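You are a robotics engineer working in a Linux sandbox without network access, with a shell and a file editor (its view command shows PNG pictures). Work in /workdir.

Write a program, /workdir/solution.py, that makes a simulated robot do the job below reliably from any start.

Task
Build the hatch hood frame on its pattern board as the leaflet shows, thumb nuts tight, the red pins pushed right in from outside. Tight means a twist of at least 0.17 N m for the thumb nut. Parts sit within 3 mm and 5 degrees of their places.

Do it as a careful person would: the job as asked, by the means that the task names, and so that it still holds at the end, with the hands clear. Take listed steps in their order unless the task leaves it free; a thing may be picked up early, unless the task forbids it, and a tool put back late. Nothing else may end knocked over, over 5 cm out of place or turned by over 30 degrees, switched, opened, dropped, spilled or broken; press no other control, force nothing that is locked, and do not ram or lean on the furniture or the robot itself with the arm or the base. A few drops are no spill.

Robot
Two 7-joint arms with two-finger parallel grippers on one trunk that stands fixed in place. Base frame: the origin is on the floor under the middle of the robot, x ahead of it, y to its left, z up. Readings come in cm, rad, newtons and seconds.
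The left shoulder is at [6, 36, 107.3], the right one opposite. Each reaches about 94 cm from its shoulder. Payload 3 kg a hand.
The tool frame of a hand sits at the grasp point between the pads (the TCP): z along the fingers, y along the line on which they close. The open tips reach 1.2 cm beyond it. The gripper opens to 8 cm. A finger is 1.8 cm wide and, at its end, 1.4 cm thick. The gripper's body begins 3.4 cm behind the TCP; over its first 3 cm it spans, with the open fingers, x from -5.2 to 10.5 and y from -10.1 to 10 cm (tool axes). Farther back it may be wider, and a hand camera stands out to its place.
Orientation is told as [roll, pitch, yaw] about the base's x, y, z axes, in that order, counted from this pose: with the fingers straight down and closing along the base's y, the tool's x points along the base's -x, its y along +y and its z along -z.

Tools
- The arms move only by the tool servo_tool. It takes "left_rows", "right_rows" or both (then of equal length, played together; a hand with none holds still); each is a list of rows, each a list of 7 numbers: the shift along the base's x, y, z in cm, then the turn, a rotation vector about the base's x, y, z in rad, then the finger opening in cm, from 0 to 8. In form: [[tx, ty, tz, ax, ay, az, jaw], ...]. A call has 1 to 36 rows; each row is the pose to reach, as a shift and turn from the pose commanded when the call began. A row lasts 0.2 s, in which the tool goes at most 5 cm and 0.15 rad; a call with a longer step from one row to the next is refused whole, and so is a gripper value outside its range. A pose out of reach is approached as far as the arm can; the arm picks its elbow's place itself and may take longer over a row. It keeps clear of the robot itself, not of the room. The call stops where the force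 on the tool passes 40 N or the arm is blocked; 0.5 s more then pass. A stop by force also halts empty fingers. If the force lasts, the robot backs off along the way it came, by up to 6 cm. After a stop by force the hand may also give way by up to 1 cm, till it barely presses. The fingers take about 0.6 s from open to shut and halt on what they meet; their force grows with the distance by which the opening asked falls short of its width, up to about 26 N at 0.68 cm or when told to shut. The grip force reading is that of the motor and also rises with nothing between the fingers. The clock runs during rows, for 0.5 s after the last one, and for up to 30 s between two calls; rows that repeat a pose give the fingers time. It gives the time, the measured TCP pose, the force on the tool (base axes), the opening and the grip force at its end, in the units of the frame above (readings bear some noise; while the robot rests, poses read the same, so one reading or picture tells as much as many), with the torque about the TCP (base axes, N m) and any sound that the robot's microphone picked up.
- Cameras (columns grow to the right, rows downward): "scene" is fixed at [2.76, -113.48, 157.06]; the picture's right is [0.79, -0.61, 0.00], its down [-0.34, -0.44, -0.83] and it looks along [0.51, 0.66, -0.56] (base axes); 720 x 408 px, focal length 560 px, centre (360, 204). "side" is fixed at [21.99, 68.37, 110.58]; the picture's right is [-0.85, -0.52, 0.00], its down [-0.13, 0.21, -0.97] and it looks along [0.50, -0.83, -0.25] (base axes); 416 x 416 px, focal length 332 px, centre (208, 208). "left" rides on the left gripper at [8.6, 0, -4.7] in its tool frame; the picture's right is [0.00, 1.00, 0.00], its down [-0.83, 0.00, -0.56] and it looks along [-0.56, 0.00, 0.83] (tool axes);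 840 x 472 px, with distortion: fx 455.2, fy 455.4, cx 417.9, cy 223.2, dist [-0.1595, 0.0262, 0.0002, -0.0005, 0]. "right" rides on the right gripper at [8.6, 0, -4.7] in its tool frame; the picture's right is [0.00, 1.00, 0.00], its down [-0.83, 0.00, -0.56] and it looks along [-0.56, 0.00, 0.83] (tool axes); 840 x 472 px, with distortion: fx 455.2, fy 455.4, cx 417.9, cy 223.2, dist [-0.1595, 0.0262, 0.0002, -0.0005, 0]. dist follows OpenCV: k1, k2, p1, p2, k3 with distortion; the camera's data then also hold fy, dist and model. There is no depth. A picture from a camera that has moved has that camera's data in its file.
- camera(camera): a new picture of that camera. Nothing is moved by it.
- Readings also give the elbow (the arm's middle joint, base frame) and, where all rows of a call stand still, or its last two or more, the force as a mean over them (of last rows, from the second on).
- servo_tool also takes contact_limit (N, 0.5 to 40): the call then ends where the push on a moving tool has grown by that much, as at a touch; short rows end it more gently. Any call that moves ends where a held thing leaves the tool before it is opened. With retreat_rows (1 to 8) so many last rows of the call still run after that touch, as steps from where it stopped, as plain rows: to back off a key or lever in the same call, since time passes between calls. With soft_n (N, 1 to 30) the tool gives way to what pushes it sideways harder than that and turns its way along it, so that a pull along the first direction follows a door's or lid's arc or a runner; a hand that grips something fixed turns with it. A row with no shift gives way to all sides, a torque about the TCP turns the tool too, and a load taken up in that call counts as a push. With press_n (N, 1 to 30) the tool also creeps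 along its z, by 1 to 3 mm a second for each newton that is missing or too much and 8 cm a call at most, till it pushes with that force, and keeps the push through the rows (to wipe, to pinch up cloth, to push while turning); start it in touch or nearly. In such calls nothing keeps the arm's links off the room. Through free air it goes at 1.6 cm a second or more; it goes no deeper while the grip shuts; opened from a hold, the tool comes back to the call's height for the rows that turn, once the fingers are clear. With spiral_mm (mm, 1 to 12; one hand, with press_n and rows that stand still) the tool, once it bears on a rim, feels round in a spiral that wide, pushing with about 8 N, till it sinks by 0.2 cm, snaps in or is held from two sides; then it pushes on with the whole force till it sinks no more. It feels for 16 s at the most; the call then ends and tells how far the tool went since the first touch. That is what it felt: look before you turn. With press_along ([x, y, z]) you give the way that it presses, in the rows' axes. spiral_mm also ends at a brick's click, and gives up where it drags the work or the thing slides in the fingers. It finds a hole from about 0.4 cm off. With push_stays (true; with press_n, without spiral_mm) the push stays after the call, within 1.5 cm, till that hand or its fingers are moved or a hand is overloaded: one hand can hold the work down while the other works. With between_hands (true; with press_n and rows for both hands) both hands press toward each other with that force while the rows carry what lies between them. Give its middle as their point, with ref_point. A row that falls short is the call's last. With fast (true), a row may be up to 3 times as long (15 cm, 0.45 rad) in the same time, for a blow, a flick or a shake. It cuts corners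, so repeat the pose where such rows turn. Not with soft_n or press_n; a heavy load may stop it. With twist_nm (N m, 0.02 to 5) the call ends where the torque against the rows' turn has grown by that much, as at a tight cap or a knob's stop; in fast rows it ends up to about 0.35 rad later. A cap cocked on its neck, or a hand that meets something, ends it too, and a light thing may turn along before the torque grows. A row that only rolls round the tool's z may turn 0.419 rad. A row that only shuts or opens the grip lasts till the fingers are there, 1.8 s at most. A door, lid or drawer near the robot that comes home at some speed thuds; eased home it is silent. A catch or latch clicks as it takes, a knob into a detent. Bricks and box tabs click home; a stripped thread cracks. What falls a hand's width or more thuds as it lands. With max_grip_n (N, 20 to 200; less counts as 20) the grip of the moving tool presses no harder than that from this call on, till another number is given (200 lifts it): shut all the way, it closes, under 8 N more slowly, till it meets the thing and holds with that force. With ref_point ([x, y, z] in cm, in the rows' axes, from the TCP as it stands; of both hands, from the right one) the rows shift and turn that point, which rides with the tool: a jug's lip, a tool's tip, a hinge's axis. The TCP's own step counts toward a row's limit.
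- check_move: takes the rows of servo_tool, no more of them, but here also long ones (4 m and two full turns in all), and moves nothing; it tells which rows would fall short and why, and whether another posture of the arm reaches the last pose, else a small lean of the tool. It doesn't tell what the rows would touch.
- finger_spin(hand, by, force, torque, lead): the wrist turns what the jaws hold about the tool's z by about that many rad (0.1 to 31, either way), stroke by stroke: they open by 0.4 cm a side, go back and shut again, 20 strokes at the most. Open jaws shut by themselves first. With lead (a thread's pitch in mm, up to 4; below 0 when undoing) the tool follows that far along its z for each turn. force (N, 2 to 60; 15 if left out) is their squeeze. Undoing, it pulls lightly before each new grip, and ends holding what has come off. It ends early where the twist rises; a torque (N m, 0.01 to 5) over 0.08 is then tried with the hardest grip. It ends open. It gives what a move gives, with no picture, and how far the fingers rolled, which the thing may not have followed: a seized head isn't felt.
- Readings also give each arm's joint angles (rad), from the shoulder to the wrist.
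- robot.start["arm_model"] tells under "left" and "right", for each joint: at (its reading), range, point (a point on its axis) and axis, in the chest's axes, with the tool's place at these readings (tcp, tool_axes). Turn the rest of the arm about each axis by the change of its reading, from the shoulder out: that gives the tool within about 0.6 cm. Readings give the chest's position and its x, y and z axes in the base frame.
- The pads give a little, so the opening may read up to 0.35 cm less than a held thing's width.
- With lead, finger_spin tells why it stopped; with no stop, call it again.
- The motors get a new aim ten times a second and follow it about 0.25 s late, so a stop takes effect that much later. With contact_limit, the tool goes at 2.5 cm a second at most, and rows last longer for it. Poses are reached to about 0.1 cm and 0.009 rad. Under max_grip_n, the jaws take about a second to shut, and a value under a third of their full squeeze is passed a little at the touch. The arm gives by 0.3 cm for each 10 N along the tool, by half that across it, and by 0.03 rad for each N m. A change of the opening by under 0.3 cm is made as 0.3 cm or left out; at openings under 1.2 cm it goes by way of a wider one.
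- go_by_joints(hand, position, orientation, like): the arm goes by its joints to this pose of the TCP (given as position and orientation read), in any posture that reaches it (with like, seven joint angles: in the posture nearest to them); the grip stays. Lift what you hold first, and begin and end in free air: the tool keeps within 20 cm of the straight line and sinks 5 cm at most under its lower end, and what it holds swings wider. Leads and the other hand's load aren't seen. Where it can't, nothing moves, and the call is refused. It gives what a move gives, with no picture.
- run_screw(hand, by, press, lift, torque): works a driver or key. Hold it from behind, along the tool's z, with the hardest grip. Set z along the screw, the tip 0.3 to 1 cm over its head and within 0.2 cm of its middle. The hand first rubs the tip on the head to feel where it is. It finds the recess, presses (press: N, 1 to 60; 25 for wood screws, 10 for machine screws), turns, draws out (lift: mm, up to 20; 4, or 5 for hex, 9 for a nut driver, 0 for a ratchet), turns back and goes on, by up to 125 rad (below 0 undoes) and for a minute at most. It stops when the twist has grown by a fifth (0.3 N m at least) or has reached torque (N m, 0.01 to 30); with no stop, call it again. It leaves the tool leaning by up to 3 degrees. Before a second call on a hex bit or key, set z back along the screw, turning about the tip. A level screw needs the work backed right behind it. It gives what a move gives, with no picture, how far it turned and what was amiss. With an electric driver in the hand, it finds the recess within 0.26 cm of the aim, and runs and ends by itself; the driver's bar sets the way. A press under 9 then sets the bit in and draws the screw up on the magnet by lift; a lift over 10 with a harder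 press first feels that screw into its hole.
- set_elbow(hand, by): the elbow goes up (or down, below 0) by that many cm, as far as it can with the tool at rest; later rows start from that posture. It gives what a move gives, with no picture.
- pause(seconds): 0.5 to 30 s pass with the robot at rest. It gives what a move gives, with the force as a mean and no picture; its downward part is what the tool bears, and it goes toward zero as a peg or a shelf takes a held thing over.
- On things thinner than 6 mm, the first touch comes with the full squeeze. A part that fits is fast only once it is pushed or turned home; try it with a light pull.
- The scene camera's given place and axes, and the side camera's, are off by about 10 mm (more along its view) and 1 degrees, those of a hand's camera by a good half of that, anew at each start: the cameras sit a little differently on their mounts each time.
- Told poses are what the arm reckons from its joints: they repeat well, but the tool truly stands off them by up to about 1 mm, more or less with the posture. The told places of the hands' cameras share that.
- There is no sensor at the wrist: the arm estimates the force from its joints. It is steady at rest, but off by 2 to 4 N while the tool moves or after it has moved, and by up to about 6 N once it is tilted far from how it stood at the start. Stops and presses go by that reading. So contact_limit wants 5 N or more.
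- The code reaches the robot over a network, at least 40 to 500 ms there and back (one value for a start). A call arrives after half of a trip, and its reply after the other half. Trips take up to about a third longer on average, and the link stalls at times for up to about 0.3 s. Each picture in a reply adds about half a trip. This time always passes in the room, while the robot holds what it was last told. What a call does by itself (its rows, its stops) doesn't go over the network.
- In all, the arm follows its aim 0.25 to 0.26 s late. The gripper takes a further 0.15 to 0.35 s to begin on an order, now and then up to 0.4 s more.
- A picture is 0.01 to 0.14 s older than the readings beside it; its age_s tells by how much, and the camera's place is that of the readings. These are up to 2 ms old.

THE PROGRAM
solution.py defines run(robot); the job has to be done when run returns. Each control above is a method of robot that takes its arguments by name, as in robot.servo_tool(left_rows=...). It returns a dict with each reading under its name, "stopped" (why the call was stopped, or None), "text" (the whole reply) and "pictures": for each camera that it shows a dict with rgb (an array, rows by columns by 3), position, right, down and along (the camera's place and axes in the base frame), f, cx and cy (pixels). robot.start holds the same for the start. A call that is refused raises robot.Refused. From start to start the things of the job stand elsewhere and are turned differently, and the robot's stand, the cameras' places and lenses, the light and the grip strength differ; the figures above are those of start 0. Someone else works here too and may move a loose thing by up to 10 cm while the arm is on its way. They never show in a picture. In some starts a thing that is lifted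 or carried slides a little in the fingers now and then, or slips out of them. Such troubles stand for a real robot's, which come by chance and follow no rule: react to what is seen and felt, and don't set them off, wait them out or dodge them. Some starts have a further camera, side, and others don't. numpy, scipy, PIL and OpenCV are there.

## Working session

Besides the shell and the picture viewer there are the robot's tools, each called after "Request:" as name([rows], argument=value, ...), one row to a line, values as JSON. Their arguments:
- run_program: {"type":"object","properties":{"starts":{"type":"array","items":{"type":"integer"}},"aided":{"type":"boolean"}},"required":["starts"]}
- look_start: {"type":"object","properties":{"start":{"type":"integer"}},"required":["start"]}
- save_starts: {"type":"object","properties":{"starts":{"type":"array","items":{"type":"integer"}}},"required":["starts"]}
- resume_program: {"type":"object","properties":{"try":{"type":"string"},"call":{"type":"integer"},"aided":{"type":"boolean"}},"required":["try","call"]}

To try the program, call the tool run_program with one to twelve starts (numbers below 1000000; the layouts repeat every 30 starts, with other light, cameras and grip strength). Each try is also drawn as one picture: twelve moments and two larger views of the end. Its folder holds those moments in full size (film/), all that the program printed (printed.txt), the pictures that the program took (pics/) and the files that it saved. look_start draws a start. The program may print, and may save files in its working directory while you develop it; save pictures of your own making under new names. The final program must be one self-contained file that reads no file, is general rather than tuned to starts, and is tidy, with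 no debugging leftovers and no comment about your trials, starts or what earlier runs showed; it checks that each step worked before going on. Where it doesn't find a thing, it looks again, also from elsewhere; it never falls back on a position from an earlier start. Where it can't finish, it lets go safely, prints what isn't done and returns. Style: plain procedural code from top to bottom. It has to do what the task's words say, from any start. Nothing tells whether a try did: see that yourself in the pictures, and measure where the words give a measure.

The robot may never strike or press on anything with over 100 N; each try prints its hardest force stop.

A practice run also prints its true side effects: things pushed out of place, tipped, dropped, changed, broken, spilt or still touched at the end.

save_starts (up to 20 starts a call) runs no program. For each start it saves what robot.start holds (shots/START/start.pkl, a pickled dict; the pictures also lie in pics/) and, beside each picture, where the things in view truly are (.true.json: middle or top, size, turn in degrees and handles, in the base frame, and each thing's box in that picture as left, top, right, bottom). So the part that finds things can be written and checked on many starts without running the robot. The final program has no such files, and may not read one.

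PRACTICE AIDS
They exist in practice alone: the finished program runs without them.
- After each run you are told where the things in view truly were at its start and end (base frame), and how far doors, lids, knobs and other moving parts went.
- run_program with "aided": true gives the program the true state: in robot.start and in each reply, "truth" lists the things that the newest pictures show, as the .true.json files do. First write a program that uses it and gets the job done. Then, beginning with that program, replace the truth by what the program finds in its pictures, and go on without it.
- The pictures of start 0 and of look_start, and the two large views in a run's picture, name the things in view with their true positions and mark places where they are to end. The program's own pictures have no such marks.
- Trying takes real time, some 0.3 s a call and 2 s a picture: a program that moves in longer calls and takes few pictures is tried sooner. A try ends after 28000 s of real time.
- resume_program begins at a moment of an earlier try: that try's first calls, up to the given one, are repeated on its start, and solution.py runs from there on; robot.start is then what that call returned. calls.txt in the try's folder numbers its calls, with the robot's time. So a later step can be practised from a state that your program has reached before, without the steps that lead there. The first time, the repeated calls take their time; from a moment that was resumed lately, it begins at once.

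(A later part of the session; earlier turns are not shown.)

```bash
cd /workdir; cat src/1_shapes.py src/2_vision.py
```

```text
"""Builds the hatch hood frame: pads, deck mounts, thumb nuts, bows, pins and battens.

Parts are found and measured by fitting their edges in the pictures of the hand cameras.
Lengths are in cm, angles in rad, and poses are 4 x 4 matrices in the base frame.
"""
import itertools

import cv2
import numpy as np
from numpy import pi
from numpy.linalg import inv, norm
from scipy.spatial import KDTree
from scipy.spatial.transform import Rotation

X, Y, Z = np.eye(3)
HANDS = ("right", "left")
OTHER = {"right": "left", "left": "right"}


# ---------------------------------------------------------------- poses

def unit(v):
    return v / np.sqrt((v * v).sum(-1, keepdims=True) + 1e-18)


def cross(a, b):
    """As np.cross, but quicker."""
    a, b = np.asarray(a).T, np.asarray(b).T
    return np.array([a[1] * b[2] - a[2] * b[1], a[2] * b[0] - a[0] * b[2], a[0] * b[1] - a[1] * b[0]]).T


def rigid(shift=(0, 0, 0), turn=(0, 0, 0)):
    pose = np.eye(4)
    pose[:3, :3] = cv2.Rodrigues(np.array(turn, float))[0]
    pose[:3, 3] = shift
    return pose


def flat(x, y, z, yaw=0.0):
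    return rigid((x, y, z), (0, 0, yaw))


def frame(origin, z_axis, y_hint=None):
    """The pose at origin with this z axis and its y axis nearest to the hint."""
    z = unit(np.array(z_axis, float))
    if y_hint is None:
        y_hint = Y if abs(z[1]) < 0.9 else X
    x = unit(cross(y_hint, z))
    pose = np.eye(4)
    pose[:3] = np.array([x, cross(z, x), z, origin]).T
    return pose


def shifted(pose, shift):
    return rigid(shift) @ pose


def turned(pose, turn, about):
    return rigid(about) @ rigid(turn=turn) @ rigid(-np.asarray(about)) @ pose


def transform(pose, points):
    return np.asarray(points, float) @ pose[:3, :3].T + pose[:3, 3]


def turn_between(start, end):
    return Rotation.from_matrix(end[:3, :3] @ start[:3, :3].T).as_rotvec()


def between_poses(a, b, share):
    return shifted(turned(a, share * turn_between(a, b), a[:3, 3]), share * (b[:3, 3] - a[:3, 3]))


def distance(a, b):
    return norm(a[:3, 3] - b[:3, 3])


def tilt_of(pose):
    return np.arccos(np.clip(pose[2, 2], -1, 1))


def yaw_of(pose):
    return np.arctan2(pose[1, 0], pose[0, 0])


def wrap(angle):
    return (angle + pi) % (2 * pi) - pi


# ---------------------------------------------------------------- shapes
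# A shape holds edge samples (point, tangent, the normals of both faces, and a signed radius
# where the edge is the contour of a rod) and solids (pose, half sizes, round or not).

def shape(edges=(), solids=()):
    return {"edges": np.vstack([np.zeros((0, 13)), *edges]), "solids": list(solids)}


def join(*shapes):
    return shape([s["edges"] for s in shapes], [solid for s in shapes for solid in s["solids"]])


def placed(pose, body):
    edges = body["edges"].copy()
    edges[:, :12] = (edges[:, :12].reshape(-1, 3) @ pose[:3, :3].T).reshape(-1, 12)
    edges[:, :3] += pose[:3, 3]
    return shape([edges], [(pose @ at, half, is_round) for at, half, is_round in body["solids"]])


def segment(a, b, face, other_face, radius=0.0):
    a, b = np.array(a, float), np.array(b, float)
    length = norm(b - a)
    count = int(max(1, min(length / 0.14, 12), length / 0.4))
    points = a + np.outer((np.arange(count) + 0.5) / count, b - a)
    return np.c_[points, np.tile(np.r_[unit(b - a), face, other_face, radius], (count, 1))]


def circle(centre, axis, radius, walled=False):
    at = frame(centre, axis)
    angles = np.linspace(0, 2 * pi, int(max(24, 30 * radius)), endpoint=False)
    radial = np.outer(np.cos(angles), at[:3, 0]) + np.outer(np.sin(angles), at[:3, 1])
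    face = np.tile(at[:3, 2], (len(angles), 1))
    return np.c_[at[:3, 3] + radius * radial, cross(face, radial), face,
                 radial if walled else face, 0 * angles]


def prism_edges(corners, z0, z1):
    corners = np.array(corners, float)
    following = np.roll(corners, -1, axis=0)
    sides = unit(cross(np.c_[following - corners, np.zeros(len(corners))], Z))
    edges = []
    for k, (a, b) in enumerate(zip(corners, following)):
        edges += [segment([*a, z0], [*a, z1], sides[k - 1], sides[k]),
                  segment([*a, z1], [*b, z1], sides[k], Z),
                  segment([*a, z0], [*b, z0], sides[k], -Z)]
    return edges


def box_solid(xs, ys, zs):
    low, high = np.sort([xs, ys, zs], axis=1).T
    return rigid((low + high) / 2), (high - low) / 2, False


def rod_solid(a, b, radius):
    a, b = np.array(a, float), np.array(b, float)
    return frame((a + b) / 2, b - a), np.array([radius, radius, norm(b - a) / 2]), True


def box(xs, ys, zs):
    (x0, x1), (y0, y1) = sorted(xs), sorted(ys)
    return shape(prism_edges([(x0, y0), (x1, y0), (x1, y1), (x0, y1)], *zs), [box_solid(xs, ys, zs)])


def rod(a, b, radius, caps=(False, True)):
    axis = np.subtract(b, a)
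    edges = [segment(a, b, Z, Z, side * radius) for side in (1, -1)]
    edges += [circle(end, side * axis, radius, walled=True)
              for end, side, shown in zip((a, b), (-1, 1), caps) if shown]
    return shape(edges, [rod_solid(a, b, radius)])


def hole(centre, axis, radius):
    return shape([circle(centre, axis, radius)])


def surface_points(body, step=0.45):
    """Points all over the solids of a shape, to keep the arms away from."""
    clouds = []
    for at, half, is_round in body["solids"]:
        spacing = max(step, np.sort(half)[1] / 16)
        grid = np.stack(np.meshgrid(*[np.linspace(-1, 1, int(2 * h / spacing) + 2) for h in half]), -1)
        grid = grid[np.abs(grid).max(-1) == 1]
        if is_round:
            grid[:, :2] = unit(grid[:, :2]) * np.abs(grid[:, :2]).max(1, keepdims=True)
        clouds.append(transform(at, grid * half))
    return np.vstack(clouds)


# ---------------------------------------------------------------- the kit

SIGNS = (1, -1)
CORNERS = list(itertools.product(SIGNS, SIGNS))
BOARD_THICKNESS, PAD_THICKNESS, PLATE_THICKNESS = 1.2, 1.2, 0.5
STUD_X, STUD_Y, STUD_HEIGHT = 5.8, 13.0, 3.0
FORK_OFFSET, FORK_HALF_WIDTH, PIN_HEIGHT = 5.2, 0.94, 2.2
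BOW_HEIGHT, PEG_SPACING = 15.0, 5.5
NUT_HEIGHT, PIN_LENGTH, PIN_RADIUS = 2.0, 2.38, 0.74


def board_shape():
    pieces = [box((-13.5, 13.5), (-17, 17), (-BOARD_THICKNESS, 0))]
    for grow in (-0.06, 0.06):
        line = [(sx * 8.19 + (1.48 + grow) * np.cos(a), sy * 7.98 + (1.48 + grow) * np.sin(a), 0)
                for k, (sx, sy) in enumerate([(1, 1), (-1, 1), (-1, -1), (1, -1)])
                for a in np.linspace(k * pi / 2, (k + 1) * pi / 2, 5)]
        pieces.append(shape([segment(line[k - 1], line[k], Z, Z) for k in range(len(line))]))
    for sx, sy in CORNERS:
        x, y = sx * STUD_X, sy * STUD_Y
        pieces += [hole((sx * 12.2, sy * 9.0, 0.02), Z, 0.39), rod((x, y, 0), (x, y, STUD_HEIGHT), 0.26)]
    return join(*pieces)


def pad_shape():
    top = PAD_THICKNESS
    return join(box((-13.2, 13.2), (-1.8, 1.8), (0, top)),
                *[hole((s * STUD_X, 0, top), Z, 0.345) for s in SIGNS],
                *[rod((s * 8.3, 0, top), (s * 8.3, 0, 1.9), 0.25) for s in SIGNS])


def mount_shape():
    """The origin lies under the stud hole, and x points to the fork."""
    top, fork = PLATE_THICKNESS, FORK_OFFSET
    pieces = [box((-1.4, 6.8), (-1.4, 1.4), (0, top))]
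    pieces += [hole((x, 0, z), face, 0.345) for x in (0, 2.5) for z, face in ((top, Z), (0, -Z))]
    for s in SIGNS:
        pieces += [box((fork - 1.36, fork + 1.36), (s * 0.47, s * FORK_HALF_WIDTH), (top, 3.28)),
                   box((fork + s * 1.06, fork + s * 1.36), (-0.47, 0.47), (top, 1.6)),
                   hole((fork, s * FORK_HALF_WIDTH, PIN_HEIGHT), s * Y, 0.36),
                   hole((fork, s * 0.47, PIN_HEIGHT), -s * Y, 0.36)]
    return join(*pieces)


def nut_shape():
    knob, bore = rod((0, 0, 0.8), (0, 0, NUT_HEIGHT), 1.16, caps=(True, True)), NUT_HEIGHT - 0.1
    return join(shape([knob["edges"]], [rod_solid((0, 0, 0.8), (0, 0, bore), 1.16)]),
                rod((0, 0, 0), (0, 0, 0.8), 0.72, caps=(True, False)),
                hole((0, 0, NUT_HEIGHT), Z, 0.42), hole((0, 0, bore), Z, 0.32), hole((0, 0, 0), -Z, 0.34))


def bow_shape():
    """The origin lies midway between the feet, and y runs from foot to foot."""
    bend, top = 5.0, BOW_HEIGHT
    pieces = [rod((0, bend - STUD_Y, top), (0, STUD_Y - bend, top), 1.09, caps=(False, False))]
    for s in SIGNS:
        y = s * STUD_Y
        arc = [(0, y - s * bend * (1 - np.cos(a)), top - bend * (1 - np.sin(a))) for a in np.linspace(0, pi / 2, 11)]
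        line = [(0, y, 6.4)] + arc
        pieces += [rod(a, b, 1.09, caps=(False, False)) for a, b in zip(line, line[1:])]
        pieces += [rod((0, y, 3.85), (0, y, 6.35), 1.39), box((-1, 1), (y - 0.4, y + 0.4), (0, 3.2)),
                   hole((0, y + 0.4, 1.7), Y, 0.36), hole((0, y - 0.4, 1.7), -Y, 0.36)]
    pieces += [rod((0, k * PEG_SPACING, top + 1.1), (0, k * PEG_SPACING, top + 2.55), 0.27) for k in (-1, 0, 1)]
    return join(*pieces)


def pin_shape():
    """The origin lies on the face of the collar, and x points to the tip."""
    octagon = [(0.8 * np.cos(a), 0.8 * np.sin(a)) for a in np.arange(0.5, 8) * pi / 4]
    along_x = frame((0, 0, 0), X, Z)
    pieces = [rod((0, 0, 0), (PIN_LENGTH, 0, 0), 0.3, caps=(False, False)), hole((PIN_LENGTH + 0.05, 0, 0), X, 0.13),
              rod((-1.0, 0, 0), (-0.31, 0, 0), 0.545, caps=(False, False))]
    for back, front in ((-0.31, 0.0), (-2.55, -1.0)):
        solid = rod_solid((0, 0, back), (0, 0, front), PIN_RADIUS - 0.02)
        pieces.append(placed(along_x, shape(prism_edges(octagon, back, front), [solid])))
    return join(*pieces)


def batten_shape():
    return join(box((-12.8, 12.8), (-1, 1), (0, 1.05)), *[hole((s * 11, 0, 1.05), Z, 0.395) for s in SIGNS])


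def rack_shape():
    pieces = [box((-15.0, 15.0), (-5.66, 5.66), (0, 0.8))]
    for sx, sy in CORNERS:
        xs, ys, zs = sx * np.array([11.9, 12.45, 13.55, 14.1]), sy * np.array([1.89, 2.45, 4.75, 5.31]), (0.8, 2.6)
        walls = [box_solid(*sides, zs) for k in (0, 2) for sides in ((xs[k:k + 2], ys[::3]), (xs[::3], ys[k:k + 2]))]
        pieces += [shape([box(xs[::3], ys[::3], zs)["edges"]], walls), hole((sx * 6.0, sy * 4.46, 0.82), Z, 0.39)]
    return join(*pieces)


def weight_shape():
    """The red weight, which is no part of the job."""
    return join(rod((0, 0, 0), (0, 0, 1.4), 3.7, caps=(True, True)), rod((0, 0, 1.4), (0, 0, 3.8), 1.1), rod((0, 0, 3.8), (0, 0, 5.4), 1.5))


def leaflet_shape():
    """The leaning leaflet, from its lower edge."""
    return placed(rigid(turn=0.53 * Y), box((0, 0.6), (-21.2, 21.2), (0, 31.5)))


SHAPES = {"board": board_shape(), "pad": pad_shape(), "mount": mount_shape(), "nut": nut_shape(),
          "bow": bow_shape(), "pin": pin_shape(), "batten": batten_shape(), "rack": rack_shape(), "weight": weight_shape(),
          "leaflet": leaflet_shape(), "unseen": join(*[box((-20, 20), (s * 28, s * 55), (0, 19)) for s in SIGNS])}
CLOUDS = {kind: surface_points(body) for kind, body in SHAPES.items()}
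MIDDLES = {kind: cloud.mean(0) for kind, cloud in CLOUDS.items()}
RADII = {kind: norm(cloud - MIDDLES[kind], axis=1).max() for kind, cloud in CLOUDS.items()}


def solids_of(kind, pose):
    return [(pose @ at, half, is_round) for at, half, is_round in SHAPES[kind]["solids"]]


def middle_of(kind, pose):
    return transform(pose, MIDDLES[kind])


# ---------------------------------------------------------------- edges in pictures
# A view holds a picture, its lens, the camera's pose ("eye"), the solids of the robot that may
# hide things ("arms"), and perhaps a mask of the pixels that are to be heeded ("open").

def make_view(picture):
    axes = Rotation.from_matrix(np.column_stack([picture[k] for k in ("right", "down", "along")]))
    told = rigid(picture["position"], axes.as_rotvec())
    return {"image": picture["rgb"], "told": told, "eye": told, "arms": [], "open": None,
            "focal": np.array([picture["f"], picture.get("fy", picture["f"])]),
            "centre": np.array([picture["cx"], picture["cy"]]),
            "dist": np.array(picture.get("dist", np.zeros(5)), float)}


def smoothed(view):
    return cv2.GaussianBlur(view["image"].astype(np.float32), (0, 0), 0.7)


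def project(view, points):
    """Pixels of points that are given in the camera's frame."""
    depth = np.maximum(points[..., 2], 0.5)
    x, y = np.clip(points[..., 0] / depth, -3, 3), np.clip(points[..., 1] / depth, -3, 3)
    k1, k2, p1, p2, k3 = view["dist"]
    r = x * x + y * y
    gain = 1 + r * (k1 + r * (k2 + r * k3))
    bent = np.stack([x * gain + 2 * p1 * x * y + p2 * (r + 2 * x * x),
                     y * gain + 2 * p2 * x * y + p1 * (r + 2 * y * y)], -1)
    return bent * view["focal"] + view["centre"]


def in_picture(view, points, border=4):
    pixels = project(view, points)
    size = np.array(view["image"].shape[1::-1])
    return (points[..., 2] > 1) & (pixels > border).all(-1) & (pixels < size - border).all(-1)


def sample(image, pixels):
    pixels = pixels.astype(np.float32)
    return cv2.remap(image, pixels[..., 0], pixels[..., 1], cv2.INTER_CUBIC, borderMode=cv2.BORDER_REPLICATE)


def heeded(view, pixels):
    return 1.0 if view["open"] is None else sample(view["open"], pixels)


def hidden(points, eye, solids, grow):
    """Which points have one of the solids between them and the eye."""
    result = np.zeros(len(points), bool)
    if not solids or not len(points):
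        return result
    sight = unit(points - eye)
    for at, half, is_round in solids:
        middle = at[:3, 3] - eye
        near = np.flatnonzero(~result & (middle @ middle - (sight @ middle) ** 2 < (norm(half) + 0.3) ** 2))
        if not len(near):
            continue
        start = (points[near] - at[:3, 3]) @ at[:3, :3]
        way = (eye - points[near]) @ at[:3, :3] + 1e-9
        limits = np.array([(s * (half + grow) - start) / way for s in SIGNS])
        enter, leave = limits.min(0).max(1), limits.max(0).min(1)
        if is_round:
            a, b = (way[:, :2] ** 2).sum(1), (start[:, :2] * way[:, :2]).sum(1)
            root = np.sqrt(np.maximum(b * b - a * ((start[:, :2] ** 2).sum(1) - (half[0] + grow) ** 2), 0))
            enter, leave = np.maximum(enter, (-b - root) / a), np.minimum(leave, (-b + root) / a)
        result[near] = np.maximum(enter, 0.03 / norm(way, axis=1) * (grow > 0)) < np.minimum(leave, 1)
    return result


def outline(body, eye):
    """Points and tangents of the edges that a shape shows to an eye in its own frame."""
    edges = body["edges"]
    points, tangents, radius = edges[:, :3].copy(), edges[:, 3:6], edges[:, 12:]
    sight = eye - points
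    facing = ((sight * edges[:, 6:9]).sum(1) > 0) | ((sight * edges[:, 9:12]).sum(1) > 0) | (radius[:, 0] != 0)
    across = sight - tangents * (sight * tangents).sum(1, keepdims=True)
    ratio = np.minimum(np.abs(radius) / np.maximum(norm(across, axis=1, keepdims=True), 1e-6), 1)
    points += np.abs(radius) * ratio * unit(across) + radius * np.sqrt(1 - ratio ** 2) * cross(tangents, unit(across))
    facing &= norm(across, axis=1) > 0.15 * norm(sight, axis=1)
    points, tangents = points[facing], tangents[facing]
    free = ~hidden(points, eye, body["solids"], -0.03)
    return points[free], tangents[free]


def visible_edges(view, body, pose, blockers):
    """The outline of a shape, in its own frame, without what the picture misses or other things hide."""
    to_camera = inv(view["eye"]) @ pose
    points, tangents = outline(body, inv(to_camera)[:3, 3])
    seen = transform(to_camera, points)
    keep = np.flatnonzero(in_picture(view, seen) & (heeded(view, project(view, seen)[None]) > 0.5) if len(seen) else [])
    world, eye = transform(pose, points[keep]), view["eye"][:3, 3]
    keep = keep[~(hidden(world, eye, view["arms"], 0.08) | hidden(world, eye, blockers, -0.08))]
    keep = keep[np.linspace(0, len(keep) - 1, min(len(keep), 700)).astype(int)]
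    return points[keep], tangents[keep]


def edge_candidates(view, points, tangents, reach):
    """Across each expected edge: the normal in the picture, and the offset and strength of the edges there."""
    pixels = project(view, points)
    along = unit(project(view, points + 0.01 * tangents) - pixels)
    normal = along[:, ::-1] * (-1, 1)
    steps = np.arange(-reach - 1, reach + 2.0)
    line = pixels[:, None] + steps[:, None] * normal[:, None]
    image = smoothed(view)
    gradients = (cv2.Scharr(image, -1, dx, 1 - dx, scale=1 / 96) for dx in (1, 0))
    gx, gy = (sum(sample(g, line + k * along[:, None]) for k in (-1.5, 0, 1.5)) for g in gradients)
    across, lengthwise = (((gx * d[:, :1, None] + gy * d[:, 1:, None]) ** 2).mean(2) for d in (normal, along))
    strength = np.maximum(across - 3 * lengthwise, 0) / (across + lengthwise + 9) * heeded(view, line)
    before, here, after = (np.log(across[:, k:k + len(steps) - 2] + 1e-3) for k in range(3))
    peak = (here >= before) & (here > after)
    offsets = steps[1:-1] + peak * 0.5 * (before - after) / np.minimum(before - 2 * here + after, -1e-6)
    return normal, offsets, strength[:, 1:-1] * peak


def settle(x, jacobian, offsets, strength, widths):
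    """Draws the parameters to the nearest edges, ever more narrowly. Returns them and each point's match."""
    rows = np.arange(len(offsets))
    for width in widths:
        misses = offsets - (jacobian @ x)[:, None]
        weights = strength / (1 + (misses / width) ** 2) ** 2
        best = weights.argmax(1)
        weighted = jacobian.T * weights[rows, best] / (2.0 + width ** 2)
        x = np.linalg.solve(weighted @ jacobian + np.eye(len(x)), weighted @ offsets[rows, best])
    return x, (strength * np.exp(-0.5 * ((offsets - (jacobian @ x)[:, None]) / 1.1) ** 2)).max(1)


def promising_starts(jacobian, offsets, strength, reach):
    """Among random parameters, a few distinct ones that put the outline near many edges."""
    trials = np.random.default_rng(0).normal(size=(2500, jacobian.shape[1]))
    nearness = cv2.GaussianBlur(cv2.dilate(strength.astype(np.float32), np.ones((1, 1 + 2 * (reach // 12 + 1)))), (5, 1), 0)
    nearness = np.pad(nearness, ((0, 0), (1, 1)))
    rows = np.arange(0, len(offsets), 1 + len(offsets) // 500)
    shifts = trials @ jacobian[rows].T + offsets[rows, reach]
    columns = np.clip(np.rint(shifts - 2 * offsets[rows, reach]).astype(int) + reach + 1, 0, 2 * reach + 2)
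    starts = []
    for k in np.argsort(-nearness[rows, columns].sum(1))[:80]:
        if len(starts) < 8 and all(np.abs(shifts[k] - shifts[j]).mean() > 0.08 * reach for j in starts):
            starts.append(k)
    return list(trials[starts])


def fit(body, views, place, spread, blockers=()):
    """Finds the parameters that lay a shape's outline on the edges in the views.

    place(parameters) gives the shape's pose as each view has it; the parameters are expected
    within about spread of zero. Also returns the share of the outline that met an edge, and
    the number of outline points in sight.
    """
    spread = np.array(spread, float)
    x, match = np.zeros(len(spread)), np.zeros(0)
    for stage in range(3):
        def to_cameras(at):
            return [inv(view["eye"]) @ pose for view, pose in zip(views, place(at * spread))]

        poses, nudged = to_cameras(x), [to_cameras(x + 0.01 * e) for e in np.eye(len(x))]
        seen = []
        for k, view in enumerate(views):
            points, tangents = visible_edges(view, body, view["eye"] @ poses[k], blockers)
            if len(points) >= 5:
                here = transform(poses[k], points)
                flow = [project(view, transform(other[k], points)) - project(view, here) for other in nudged]
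                seen.append((view, here, tangents @ poses[k][:3, :3].T, np.stack(flow, -1) / 0.01))
        if not seen:
            return x * spread, 0.0, 0
        typical = np.median(np.concatenate([norm(flow, axis=(1, 2)) for *_, flow in seen]))
        reach = int(np.clip(2.2 * typical, 5, (60, 9, 5)[stage]))
        found = [edge_candidates(view, points, tangents, reach) for view, points, tangents, _ in seen]
        jacobian = np.vstack([np.einsum("ni,nik->nk", f[0], s[3]) for f, s in zip(found, seen)])
        offsets, strength = (np.vstack([f[k] for f in found]) for k in (1, 2))
        offsets += (jacobian @ x)[:, None]
        fine = [2.0, 1.5, 1.2, 1.0, 1.0]
        results = [settle(x, jacobian, offsets, strength, fine)]
        if stage < 2:
            results.append(settle(x, jacobian, offsets, strength, [*np.geomspace(reach, 2.5, 7), *fine]))
        if stage == 0 and reach > 5:
            results += [settle(start, jacobian, offsets, strength, [2 + reach / 10, 2.5, *fine])
                        for start in promising_starts(jacobian, offsets, strength, reach)]
        x, match = max(results, key=lambda r: r[1].sum() - 0.3 * r[0] @ r[0])
    return x * spread, float(match.mean()), len(match)


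def fit_pose(body, views, guess, spread, blockers=(), axes=np.eye(4)):
    """Refines a pose by shifts along, and turns about, axes that are given in the shape's own frame."""
    free = np.flatnonzero(spread)

    def pose_for(values):
        change = np.zeros(6)
        change[free] = values
        return guess @ axes @ rigid(change[:3], change[3:]) @ inv(axes)

    values, quality, count = fit(body, views, lambda v: [pose_for(v)] * len(views), np.array(spread)[free], blockers)
    return pose_for(values), quality, count


# ---------------------------------------------------------------- searching the bench

def edge_map(views, area, height, scale):
    """The edges that the views agree on at one height, seen from above, by their doubled angle."""
    xs, ys = (np.arange(low + 1.5 / scale, high, 4 / scale) for low, high in area)
    grid = np.stack(np.meshgrid(xs, ys, [height], indexing="ij"), -1)[:, :, 0]
    total = np.zeros((4 * len(xs), 4 * len(ys), 3), np.float32)
    for view in views:
        points = transform(inv(view["eye"]), grid)
        usable = in_picture(view, points)
        usable[usable] = ~hidden(grid[usable], view["eye"][:3, 3], view["arms"], 0.3)
        j, i, columns, rows = cv2.boundingRect(usable.astype(np.uint8))
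        if min(columns, rows) > 2:
            coarse = np.dstack([project(view, points), usable * np.minimum(1, (40 / norm(points, axis=2)) ** 3)])
            fine = cv2.resize(coarse[i:i + rows, j:j + columns].astype(np.float32), None, fx=4, fy=4)
            weight = cv2.erode(fine[..., 2], np.ones((5, 5)), borderValue=0) * heeded(view, fine[..., :2])
            image = sample(smoothed(view), fine[..., :2])
            gx, gy = (cv2.Scharr(image, -1, dx, 1 - dx, scale=1 / 32) for dx in (0, 1))
            xx, yy, xy = (cv2.transform(a * b, np.ones((1, 3)) / 3) for a, b in ((gx, gx), (gy, gy), (gx, gy)))
            scaled = weight / (xx + yy + 60)
            total[4 * i:4 * (i + rows), 4 * j:4 * (j + columns)] += np.dstack([(xx - yy) * scaled, 2 * xy * scaled, weight])
    return total[..., :2] / np.maximum(total[..., 2:], 0.5)


def search(body, views, area, base, yaws, count, scale=7):
    """The likeliest poses of a shape that rests at height base, with their scores."""
    points, tangents = outline(body, 1000 * Z)
    levels = np.round(points[:, 2], 1)
    common = [z for z in np.unique(levels) if np.mean(levels == z) > 0.15]
    maps = {z: edge_map(views, area, base + z, scale) for z in common}
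    half = int(norm(points[:, :2], axis=1).max() * scale) + 2
    best, which = -np.inf, 0
    for number, yaw in enumerate(yaws):
        score = 0
        for z in common:
            cells = np.rint(transform(flat(0, 0, 0, yaw), points[levels == z])[:, :2] * scale).astype(int) + half
            doubled = 2 * (np.arctan2(tangents[levels == z, 1], tangents[levels == z, 0]) + yaw + pi / 2)
            for k, wave in enumerate((np.cos, np.sin)):
                kernel = np.zeros((2 * half + 1, 2 * half + 1), np.float32)
                np.add.at(kernel, tuple(cells.T), wave(doubled))
                score = score + cv2.filter2D(maps[z][..., k], -1, kernel, borderType=cv2.BORDER_CONSTANT)
        score /= np.isin(levels, common).sum()
        best, which = np.maximum(best, score), np.where(score > best, number, which)
    found = []
    for _ in range(count):
        i, j = np.unravel_index(best.argmax(), best.shape)
        found.append((flat(area[0][0] + i / scale, area[1][0] + j / scale, base, yaws[which[i, j]]), float(best[i, j])))
        cv2.circle(best, (int(j), int(i)), int(1.2 * scale), -1, -1)
    return found


def edge_volume(views, area, heights, scale):
    """For each of eight directions, from 0 to 4, how clear an edge the views show at or next to each height and place."""
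    doubled = np.arange(8) * pi / 4
    layers = []
    for height in heights:
        strength = edge_map(views, area, height, scale) @ np.float32([np.cos(doubled), np.sin(doubled)])
        layers.append(cv2.dilate(np.clip(6 * strength, 0, 4).astype(np.uint8), np.ones((3, 3)))[::2, ::2])
    return np.ascontiguousarray(np.transpose(layers, (3, 0, 1, 2)))


def search_tilted(body, views, area, levels, tilts, yaws, scale):
    """For each tilt, the likeliest poses of a shape whose lowest point lies between two levels, with their scores."""
    cell, rise, cloud = 2 / scale, 2.8 / scale, surface_points(body)
    middle = cloud.mean(0)
    rim = int(norm(cloud - middle, axis=1).max() / cell) + 2
    tallest = max(np.ptp(cloud @ tilt[2, :3]) for tilt in tilts)
    volume = edge_volume(views, area, np.arange(levels[0], levels[1] + tallest + 3 * rise, rise), scale)
    size = (int((levels[1] - levels[0]) / rise) + 1, *volume.shape[2:])
    volume = np.pad(volume, ((0, 0), (0, 0), (rim, rim), (rim, rim)))
    found = []
    for tilt in tilts:
        lying = shifted(tilt, -transform(tilt, middle) * (1, 1, 0) - transform(tilt, cloud)[:, 2].min() * Z)
        points, tangents = outline(body, 1000 * lying[2, :3])
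        chosen = np.linspace(0, len(points) - 1, 60).astype(int)
        points, tangents = transform(lying, points[chosen]), tangents[chosen] @ lying[:3, :3].T
        for sector in np.array_split(yaws, 4):
            scores = np.zeros((len(sector), *size), np.uint8)
            for yaw, score in zip(sector, scores):
                cells = np.rint(transform(flat(0, 0, 0, yaw), points) / (cell, cell, rise)).astype(int) + (rim, rim, 0)
                directions = np.rint((np.arctan2(tangents[:, 1], tangents[:, 0]) + yaw + pi / 2) * 8 / pi).astype(int) % 8
                for direction, (i, j, k) in zip(directions.tolist(), cells.clip(0).tolist()):
                    score += volume[direction, k:k + size[0], i:i + size[1], j:j + size[2]]
            best = scores.max((0, 1))
            for _ in range(2):
                i, j = np.unravel_index(best.argmax(), best.shape)
                number, k = np.unravel_index(scores[..., i, j].argmax(), scores.shape[:2])
                at = flat(area[0][0] + i * cell, area[1][0] + j * cell, levels[0] + k * rise, sector[number])
                found.append((int(best[i, j]), at @ lying))
                cv2.circle(best, (int(j), int(i)), int(2.5 / cell), 0, -1)
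    return found
```

```bash
cd /workdir; cat src/3_arms.py src/4_moves.py
```

```text
# ---------------------------------------------------------------- the arms

MIRRORED = {"right": 1, "left": -1}
SHOULDERS = {"right": np.array([6.0, -36.0, 107.3]), "left": np.array([6.0, 36.0, 107.3])}
UPPER_ARM, FOREARM, FOREARM_KINK, WRIST_BACK, WRIST_OFFSET = 32.66, 39.28, 0.212, 20.7, 8.8
LONGEST_SPAN = 71.4
ROLL_MIDDLE, ROLL_RANGE = {"right": 0.785, "left": -0.785}, 2.86
FINGERS_DOWN = rigid(turn=pi * Y)
CAMERA = frame((8.6, 0, -4.75), (-0.5624, 0, 0.8269)) @ flat(0, 0, 0, pi / 2)
CAMERA_SOLIDS = [rod_solid((2.8, 0, -9.3), (8.6, 0, -6.9), 0.7), (CAMERA @ rigid(-1.05 * Z), np.array([1.5, 1.45, 1.15]), False)]
HAND_SOLIDS = {hand: [box_solid((-2.2, 2.2), (-10.1, 10.1), (-6.5, -3.4)), box_solid((-3.2, 3.2), (-10.2, 10.2), (-10.8, -6.5)),
                      box_solid((-5.2, -2.2), (-1.7, 1.7), (-8.1, -4.5)), box_solid((-1, 1), (0, 13 * side), (-11.3, -9.5)),
                      box_solid((-2.5, 2.5), (0, -8.8 * side), (-15.5, -10.8)), rod_solid((0, 0, -10.8), (0, 0, -16), 4.5)]
               for hand, side in MIRRORED.items()}


def hand_pose(position, yaw=0.0, lean=(0, 0, 0)):
    """A hand that points down with this yaw, and is then leaned by a turn about a level axis."""
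    return rigid(position, lean) @ flat(0, 0, 0, yaw) @ FINGERS_DOWN


def posture(hand, pose):
    """How the arm stands with its forearm untwisted: elbow, wrist frame, span of the arm, roll of the hand, bend of the wrist."""
    shoulder, fingers = SHOULDERS[hand], pose[:3, 2]
    to_flange = pose[:3, 3] - WRIST_BACK * fingers - shoulder
    out = unit(to_flange - fingers * (to_flange @ fingers))
    wrist = shoulder + to_flange - WRIST_OFFSET * out
    span, line = norm(wrist - shoulder), unit(wrist - shoulder)
    along = max(-UPPER_ARM, min((span ** 2 + UPPER_ARM ** 2 - FOREARM ** 2) / (2 * span), UPPER_ARM))
    elbow = shoulder + along * line - np.sqrt(UPPER_ARM ** 2 - along ** 2) * unit(fingers - line * (fingers @ line))
    roll = ROLL_MIDDLE[hand] + wrap(np.arctan2(-out @ pose[:3, 1], -out @ pose[:3, 0]) - ROLL_MIDDLE[hand])
    bend = np.arctan2((wrist - elbow) @ out, (wrist - elbow) @ fingers) - FOREARM_KINK
    return elbow, frame(wrist, fingers, cross(out, fingers)), span, roll, bend


def reachable(hand, pose, spare=0.0):
    _, wrist, span, roll, bend = posture(hand, pose)
    return (26 < span < LONGEST_SPAN - spare and abs(roll - ROLL_MIDDLE[hand]) < ROLL_RANGE - 0.2 - 0.2 * spare
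            and bend > -0.3 and abs(wrist[2, 1]) < 0.88 - 0.1 * spare and wrist[2, 0] > -0.9 and pose[2, 2] < -0.35)


def crampedness(hand, pose):
    """Grows to 1 as the upper arm comes upright, where its joints are apt to spin."""
    return np.clip((15 - norm((posture(hand, pose)[0] - SHOULDERS[hand])[:2])) / 6, 0, 1)


def grown(solids, by):
    return [(at, half + by, is_round) for at, half, is_round in solids]


def finger_solids(opening):
    return [box_solid((-width, width), (s * opening / 2, s * (opening / 2 + thickness)), zs) for s in SIGNS
            for width, thickness, zs in ((0.9, 1.4, (-0.5, 1.2)), (1.0, 2.0, (-1.8, -0.5)), (1.05, 2.6, (-3.4, -1.8)))]


def arm_solids(hand, pose):
    """The solids from the gripper's body up to the elbow."""
    elbow, wrist, *_ = posture(hand, pose)
    centre, side, back = wrist[:3, 3], MIRRORED[hand] * wrist[:3, 1], unit(elbow - wrist[:3, 3])
    housing = box_solid((-13.2, 0), (-4.6, 4.6), (-8.2, 5.1))
    return [(pose @ at, half, is_round) for at, half, is_round in HAND_SOLIDS[hand] + CAMERA_SOLIDS] + [
        (wrist @ housing[0], *housing[1:]), rod_solid(centre - 5.6 * side, centre + 12.5 * side, 5.4),
        rod_solid(centre + 8.5 * side, centre + 5 * side + 20 * back, 4.2), rod_solid(centre + 14 * back, elbow, 6.5)]


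def gap(solids, points, limit=3.0):
    """The least distance from the points to the solids, if under the limit; below zero for a point inside."""
    centres = np.array([at[:3, 3] for at, _, _ in solids])
    radii = np.array([norm(half) for _, half, _ in solids]) + limit
    if len(points):
        points = points[cv2.inRange(points[None], (centres - radii[:, None]).min(0), (centres + radii[:, None]).max(0))[0] > 0]
    near = (points ** 2).sum(1) - 2 * centres @ points.T < (radii ** 2 - (centres ** 2).sum(1))[:, None]
    for (at, half, is_round), mask in zip(solids, near):
        if mask.any():
            local = np.abs((points[mask] - at[:3, 3]) @ at[:3, :3])
            if is_round:
                local[:, 0], local[:, 1] = np.hypot(local[:, 0], local[:, 1]), -9
            beyond = local - half
            limit = min(limit, (norm(np.maximum(beyond, 0), axis=1) + np.minimum(beyond.max(1), 0)).min())
    return limit


def lowest(solids):
    return min(at[2, 3] - (np.hypot(*at[2, :2]) * half[0] + abs(at[2, 2]) * half[2] if is_round else np.abs(at[2, :3]) @ half)
               for at, half, is_round in solids)


def yaw_and_lean(hand, pose):
    """The arguments of hand_pose for this pose, with the yaw counted within the range of the wrist."""
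    axis = cross(-Z, pose[:3, 2])
    lean = unit(axis) * np.arctan2(norm(axis), -pose[2, 2])
    yaw = yaw_of(rigid(turn=-lean) @ pose @ FINGERS_DOWN)
    x, y, _ = pose[:3, 3] - SHOULDERS[hand]
    expected = np.arctan2(y, x) + posture(hand, pose)[3]
    return expected + wrap(yaw - expected), lean


def between(hand, start, end, step, turn):
    """Poses from start, which is left out, to end, at most step and turn apart."""
    (yaw0, lean0), (yaw1, lean1) = yaw_and_lean(hand, start), yaw_and_lean(hand, end)
    count = int(max(distance(start, end) / step, (abs(yaw1 - yaw0) + norm(lean1 - lean0)) / turn)) + 1
    return [hand_pose(start[:3, 3] + t * (end[:3, 3] - start[:3, 3]), yaw0 + t * (yaw1 - yaw0), lean0 + t * (lean1 - lean0))
            for t in np.arange(1, count + 1) / count]


# ---------------------------------------------------------------- moving

rig = {}  # the robot, its latest readings, and for each hand its pose, its opening, its load and its camera's true place


class Trouble(Exception):
    """A step did not work."""


def reading(hand, name):
    return np.array(rig["readings"][f"{hand}_{name}"], float)


def read_pose(hand):
    turn = Rotation.from_euler("xyz", reading(hand, "orientation")).as_rotvec()
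    return rigid(reading(hand, "position"), turn) @ FINGERS_DOWN


def tool(hand):
    return rig["pose"][hand]


def command(name, **arguments):
    try:
        reply = getattr(rig["robot"], name)(**arguments)
    except rig["robot"].Refused as refusal:
        raise Trouble(f"the robot refused a move ({refusal})") from refusal
    rig["readings"].update(reply)
    return reply


def catch_up(hand):
    """Takes the measured pose for the commanded one if they have drifted apart, as they do when the hand gives way at a stop."""
    if distance(read_pose(hand), tool(hand)) > 0.25:
        rig["pose"][hand] = read_pose(hand)


def play(hand, poses, **options):
    """Runs the hand through the poses, a row for each. Returns whether it was stopped.

    Rows count from the pose last commanded, which is the measured one only after a stop.
    """
    for k in range(0, len(poses), 36):
        start, batch = tool(hand), poses[k:k + 36]
        rows = [[*(pose[:3, 3] - start[:3, 3]), *turn_between(start, pose), rig["opening"][hand]] for pose in batch]
        reply = command("servo_tool", **{f"{hand}_rows": np.round(rows, 4).tolist()}, **options)
        if reply["stopped"] or "out of reach" in reply["text"]:
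            rig["pose"][hand] = read_pose(hand)
            return True
        rig["pose"][hand] = batch[-1]
    return False


def move(hand, *targets, step=3.0, turn=0.12, **options):
    """Straight moves from target to target."""
    poses = [tool(hand)]
    for target in targets:
        if not np.allclose(poses[-1], target):
            poses += between(hand, poses[-1], target, step, turn)
    return play(hand, poses[1:] + poses[-1:], **options)


def set_fingers(hand, opening, **options):
    rig["opening"][hand] = opening
    play(hand, [tool(hand)] * 3, **options)
    return float(reading(hand, "finger_gap"))


# ---------------------------------------------------------------- keeping clear

things = []  # what stands on the bench: kind, pose, and whether it has been built in
bench = {}  # the height of the top, and the board


def robot_solids(hand, pose, opening):
    return [(pose @ at, half, is_round) for at, half, is_round in finger_solids(opening)] + arm_solids(hand, pose)


def clouds(left_out=None):
    """Points on all things but one."""
    return np.vstack([transform(thing["pose"], CLOUDS[thing["kind"]]) for thing in things if thing is not left_out])


def obstacles(hand, left_out=None):
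    """Points on the things, and well round the other arm, also where that will lower what it holds."""
    other = OTHER[hand]
    poses = [tool(other)] + [shifted(tool(other), -4 * Z)] * bool(rig["held"][other])
    arms = [surface_points(shape(solids=grown(robot_solids(other, pose, rig["opening"][other]), 4.0)), 2.5) for pose in poses]
    return np.vstack([clouds(left_out), *arms])


def room(hand, pose, opening, points, load=()):
    """The room that is left round the arm, beyond a margin that grows from the fingers to the elbow."""
    solids = robot_solids(hand, pose, opening)
    groups = [(solids[:6], 0.05), (solids[6:-4], 0.35), (solids[-4:], 1.3)]
    if load:
        groups.append(([(pose @ at, half, is_round) for at, half, is_round in load], 0.0))
    return min(min(gap(group, points), lowest(group) - bench["top"]) - margin for group, margin in groups)


def within_reach(hand, pose):
    """The pose, drawn toward the shoulder as far as the arm needs."""
    inward = unit((SHOULDERS[hand] - pose[:3, 3]) * (1, 1, 0))
    return shifted(pose, inward * 1.2 * max(0.0, posture(hand, pose)[2] - LONGEST_SPAN + 0.5))


def route(hand, start, goal, opening, points, load=(), fussy=True, low=False):
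    """The corners of a free way from start to goal, or None.

    If fussy, it is the best one for length and room. If low, it keeps near the bench, so that a dropped load won't roll far.
    """
    ends = [(pose, room(hand, pose, opening, points, load)) for pose in (start, goal)]
    known = {}

    def tightness(pose):
        key = pose.round(3).tobytes()
        if key not in known:
            left = room(hand, pose, opening, points, load) if reachable(hand, pose, -0.6) else -np.inf
            needed = min(0.3, *(min(there, 0.2) - 0.2 + 0.03 * distance(pose, end) for end, there in ends))
            height, safe_height = pose[2, 3] - bench["top"], min(8.0, *(0.5 * distance(pose, end) for end, _ in ends))
            cost = max(0.0, 1.2 - left) ** 2 + 0.02 * (2 * height if low else max(0.0, safe_height - height))
            known[key] = np.inf if left < needed else cost + 0.05 * crampedness(hand, pose)
        return known[key]

    def cost_of(way, limit):
        cost = 0.04 * sum(map(distance, way, way[1:]))
        for a, b in zip(way, way[1:]):
            for pose in between(hand, a, b, 1.5, 0.12) if cost < limit and not np.allclose(a, b) else ():
                cost += tightness(pose) if cost < limit else 0
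        return cost

    def at_height(pose, height):
        return within_reach(hand, shifted(pose, (height - pose[2, 3]) * Z))

    def exits(pose):
        sideways = [shifted(pose, 7 * side) for side in (-X, X, -Y, Y)]
        return [pose, *sorted(sideways, key=lambda out: cost_of([pose, out, at_height(out, out[2, 3] + 12)], np.inf))[:2]]

    ways, (bottom, top) = [[start, goal]], sorted((start[2, 3], goal[2, 3]))
    for first, last, lift in itertools.product(exits(start), exits(goal), (0, 1.5, 3, 5, 7.5, 11, 15, 19, 24)):
        if top + lift < bench["top"] + 42:
            ways.append([start, first, at_height(first, top + lift), at_height(last, top + lift), last, goal])
    line = between(hand, start, goal, 1.5, 0.12)
    for share, lift in itertools.product((0.2, 0.35, 0.5, 0.65, 0.8), (0, 1.3, 2.5) if low else ()):
        foot = at_height(line[int(share * len(line))], bottom + lift)
        ways += [[start, at_height(start, bottom + lift), foot, *steep, goal] for steep in ([], [at_height(foot, top)])]
    least, best = np.inf, None
    for way in sorted(ways, key=lambda way: sum(map(distance, way, way[1:]))):
        cost = cost_of(way, least)
        if cost < least:
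            least, best = cost - 0.2 if fussy else 0, way[1:]
    return best


def follow_route(hand, goal):
    catch_up(hand)
    held = rig["held"][hand]
    load = solids_of(held["kind"], held["in_hand"]) if held else ()
    opening = float(reading(hand, "finger_gap")) if held else rig["opening"][hand]
    corners = route(hand, tool(hand), goal, opening, obstacles(hand, held), load, low=bool(held) and held["kind"] == "nut")
    if corners is None:
        raise Trouble(f"there is no free way for the {hand} hand")
    if move(hand, *corners, step=2.0 if held else 3.5) or distance(read_pose(hand), goal) > 1:
        raise Trouble(f"the {hand} hand was stopped on its way")


def travel(hand, goal):
    """Takes the hand, with what it holds, to the goal by a free way.

    The clearances are reckoned with the elbow up and the upper arm not spun round, so both are put right if they have drifted.
    """
    follow_route(hand, goal)
    if abs(reading(hand, "joint angles")[0]) > 1.7:
        follow_route(hand, hand_pose((48, 1.4 * SHOULDERS[hand][1], bench["top"] + 38)))
        command("go_by_joints", hand=hand, like=[0, 0, 0, 2, 0, 1.1, 0],
                **{name: reading(hand, name).tolist() for name in ("position", "orientation")})
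        rig["pose"][hand] = read_pose(hand)
        follow_route(hand, goal)
    if norm(reading(hand, "elbow") - posture(hand, goal)[0]) > 7:
        command("set_elbow", hand=hand, by=30)


def parking_pose(hand):
    return hand_pose((60, 1.6 * SHOULDERS[hand][1], bench["top"] + 25))


def park(hand):
    if distance(tool(hand), parking_pose(hand)) > 1:
        travel(hand, parking_pose(hand))
```

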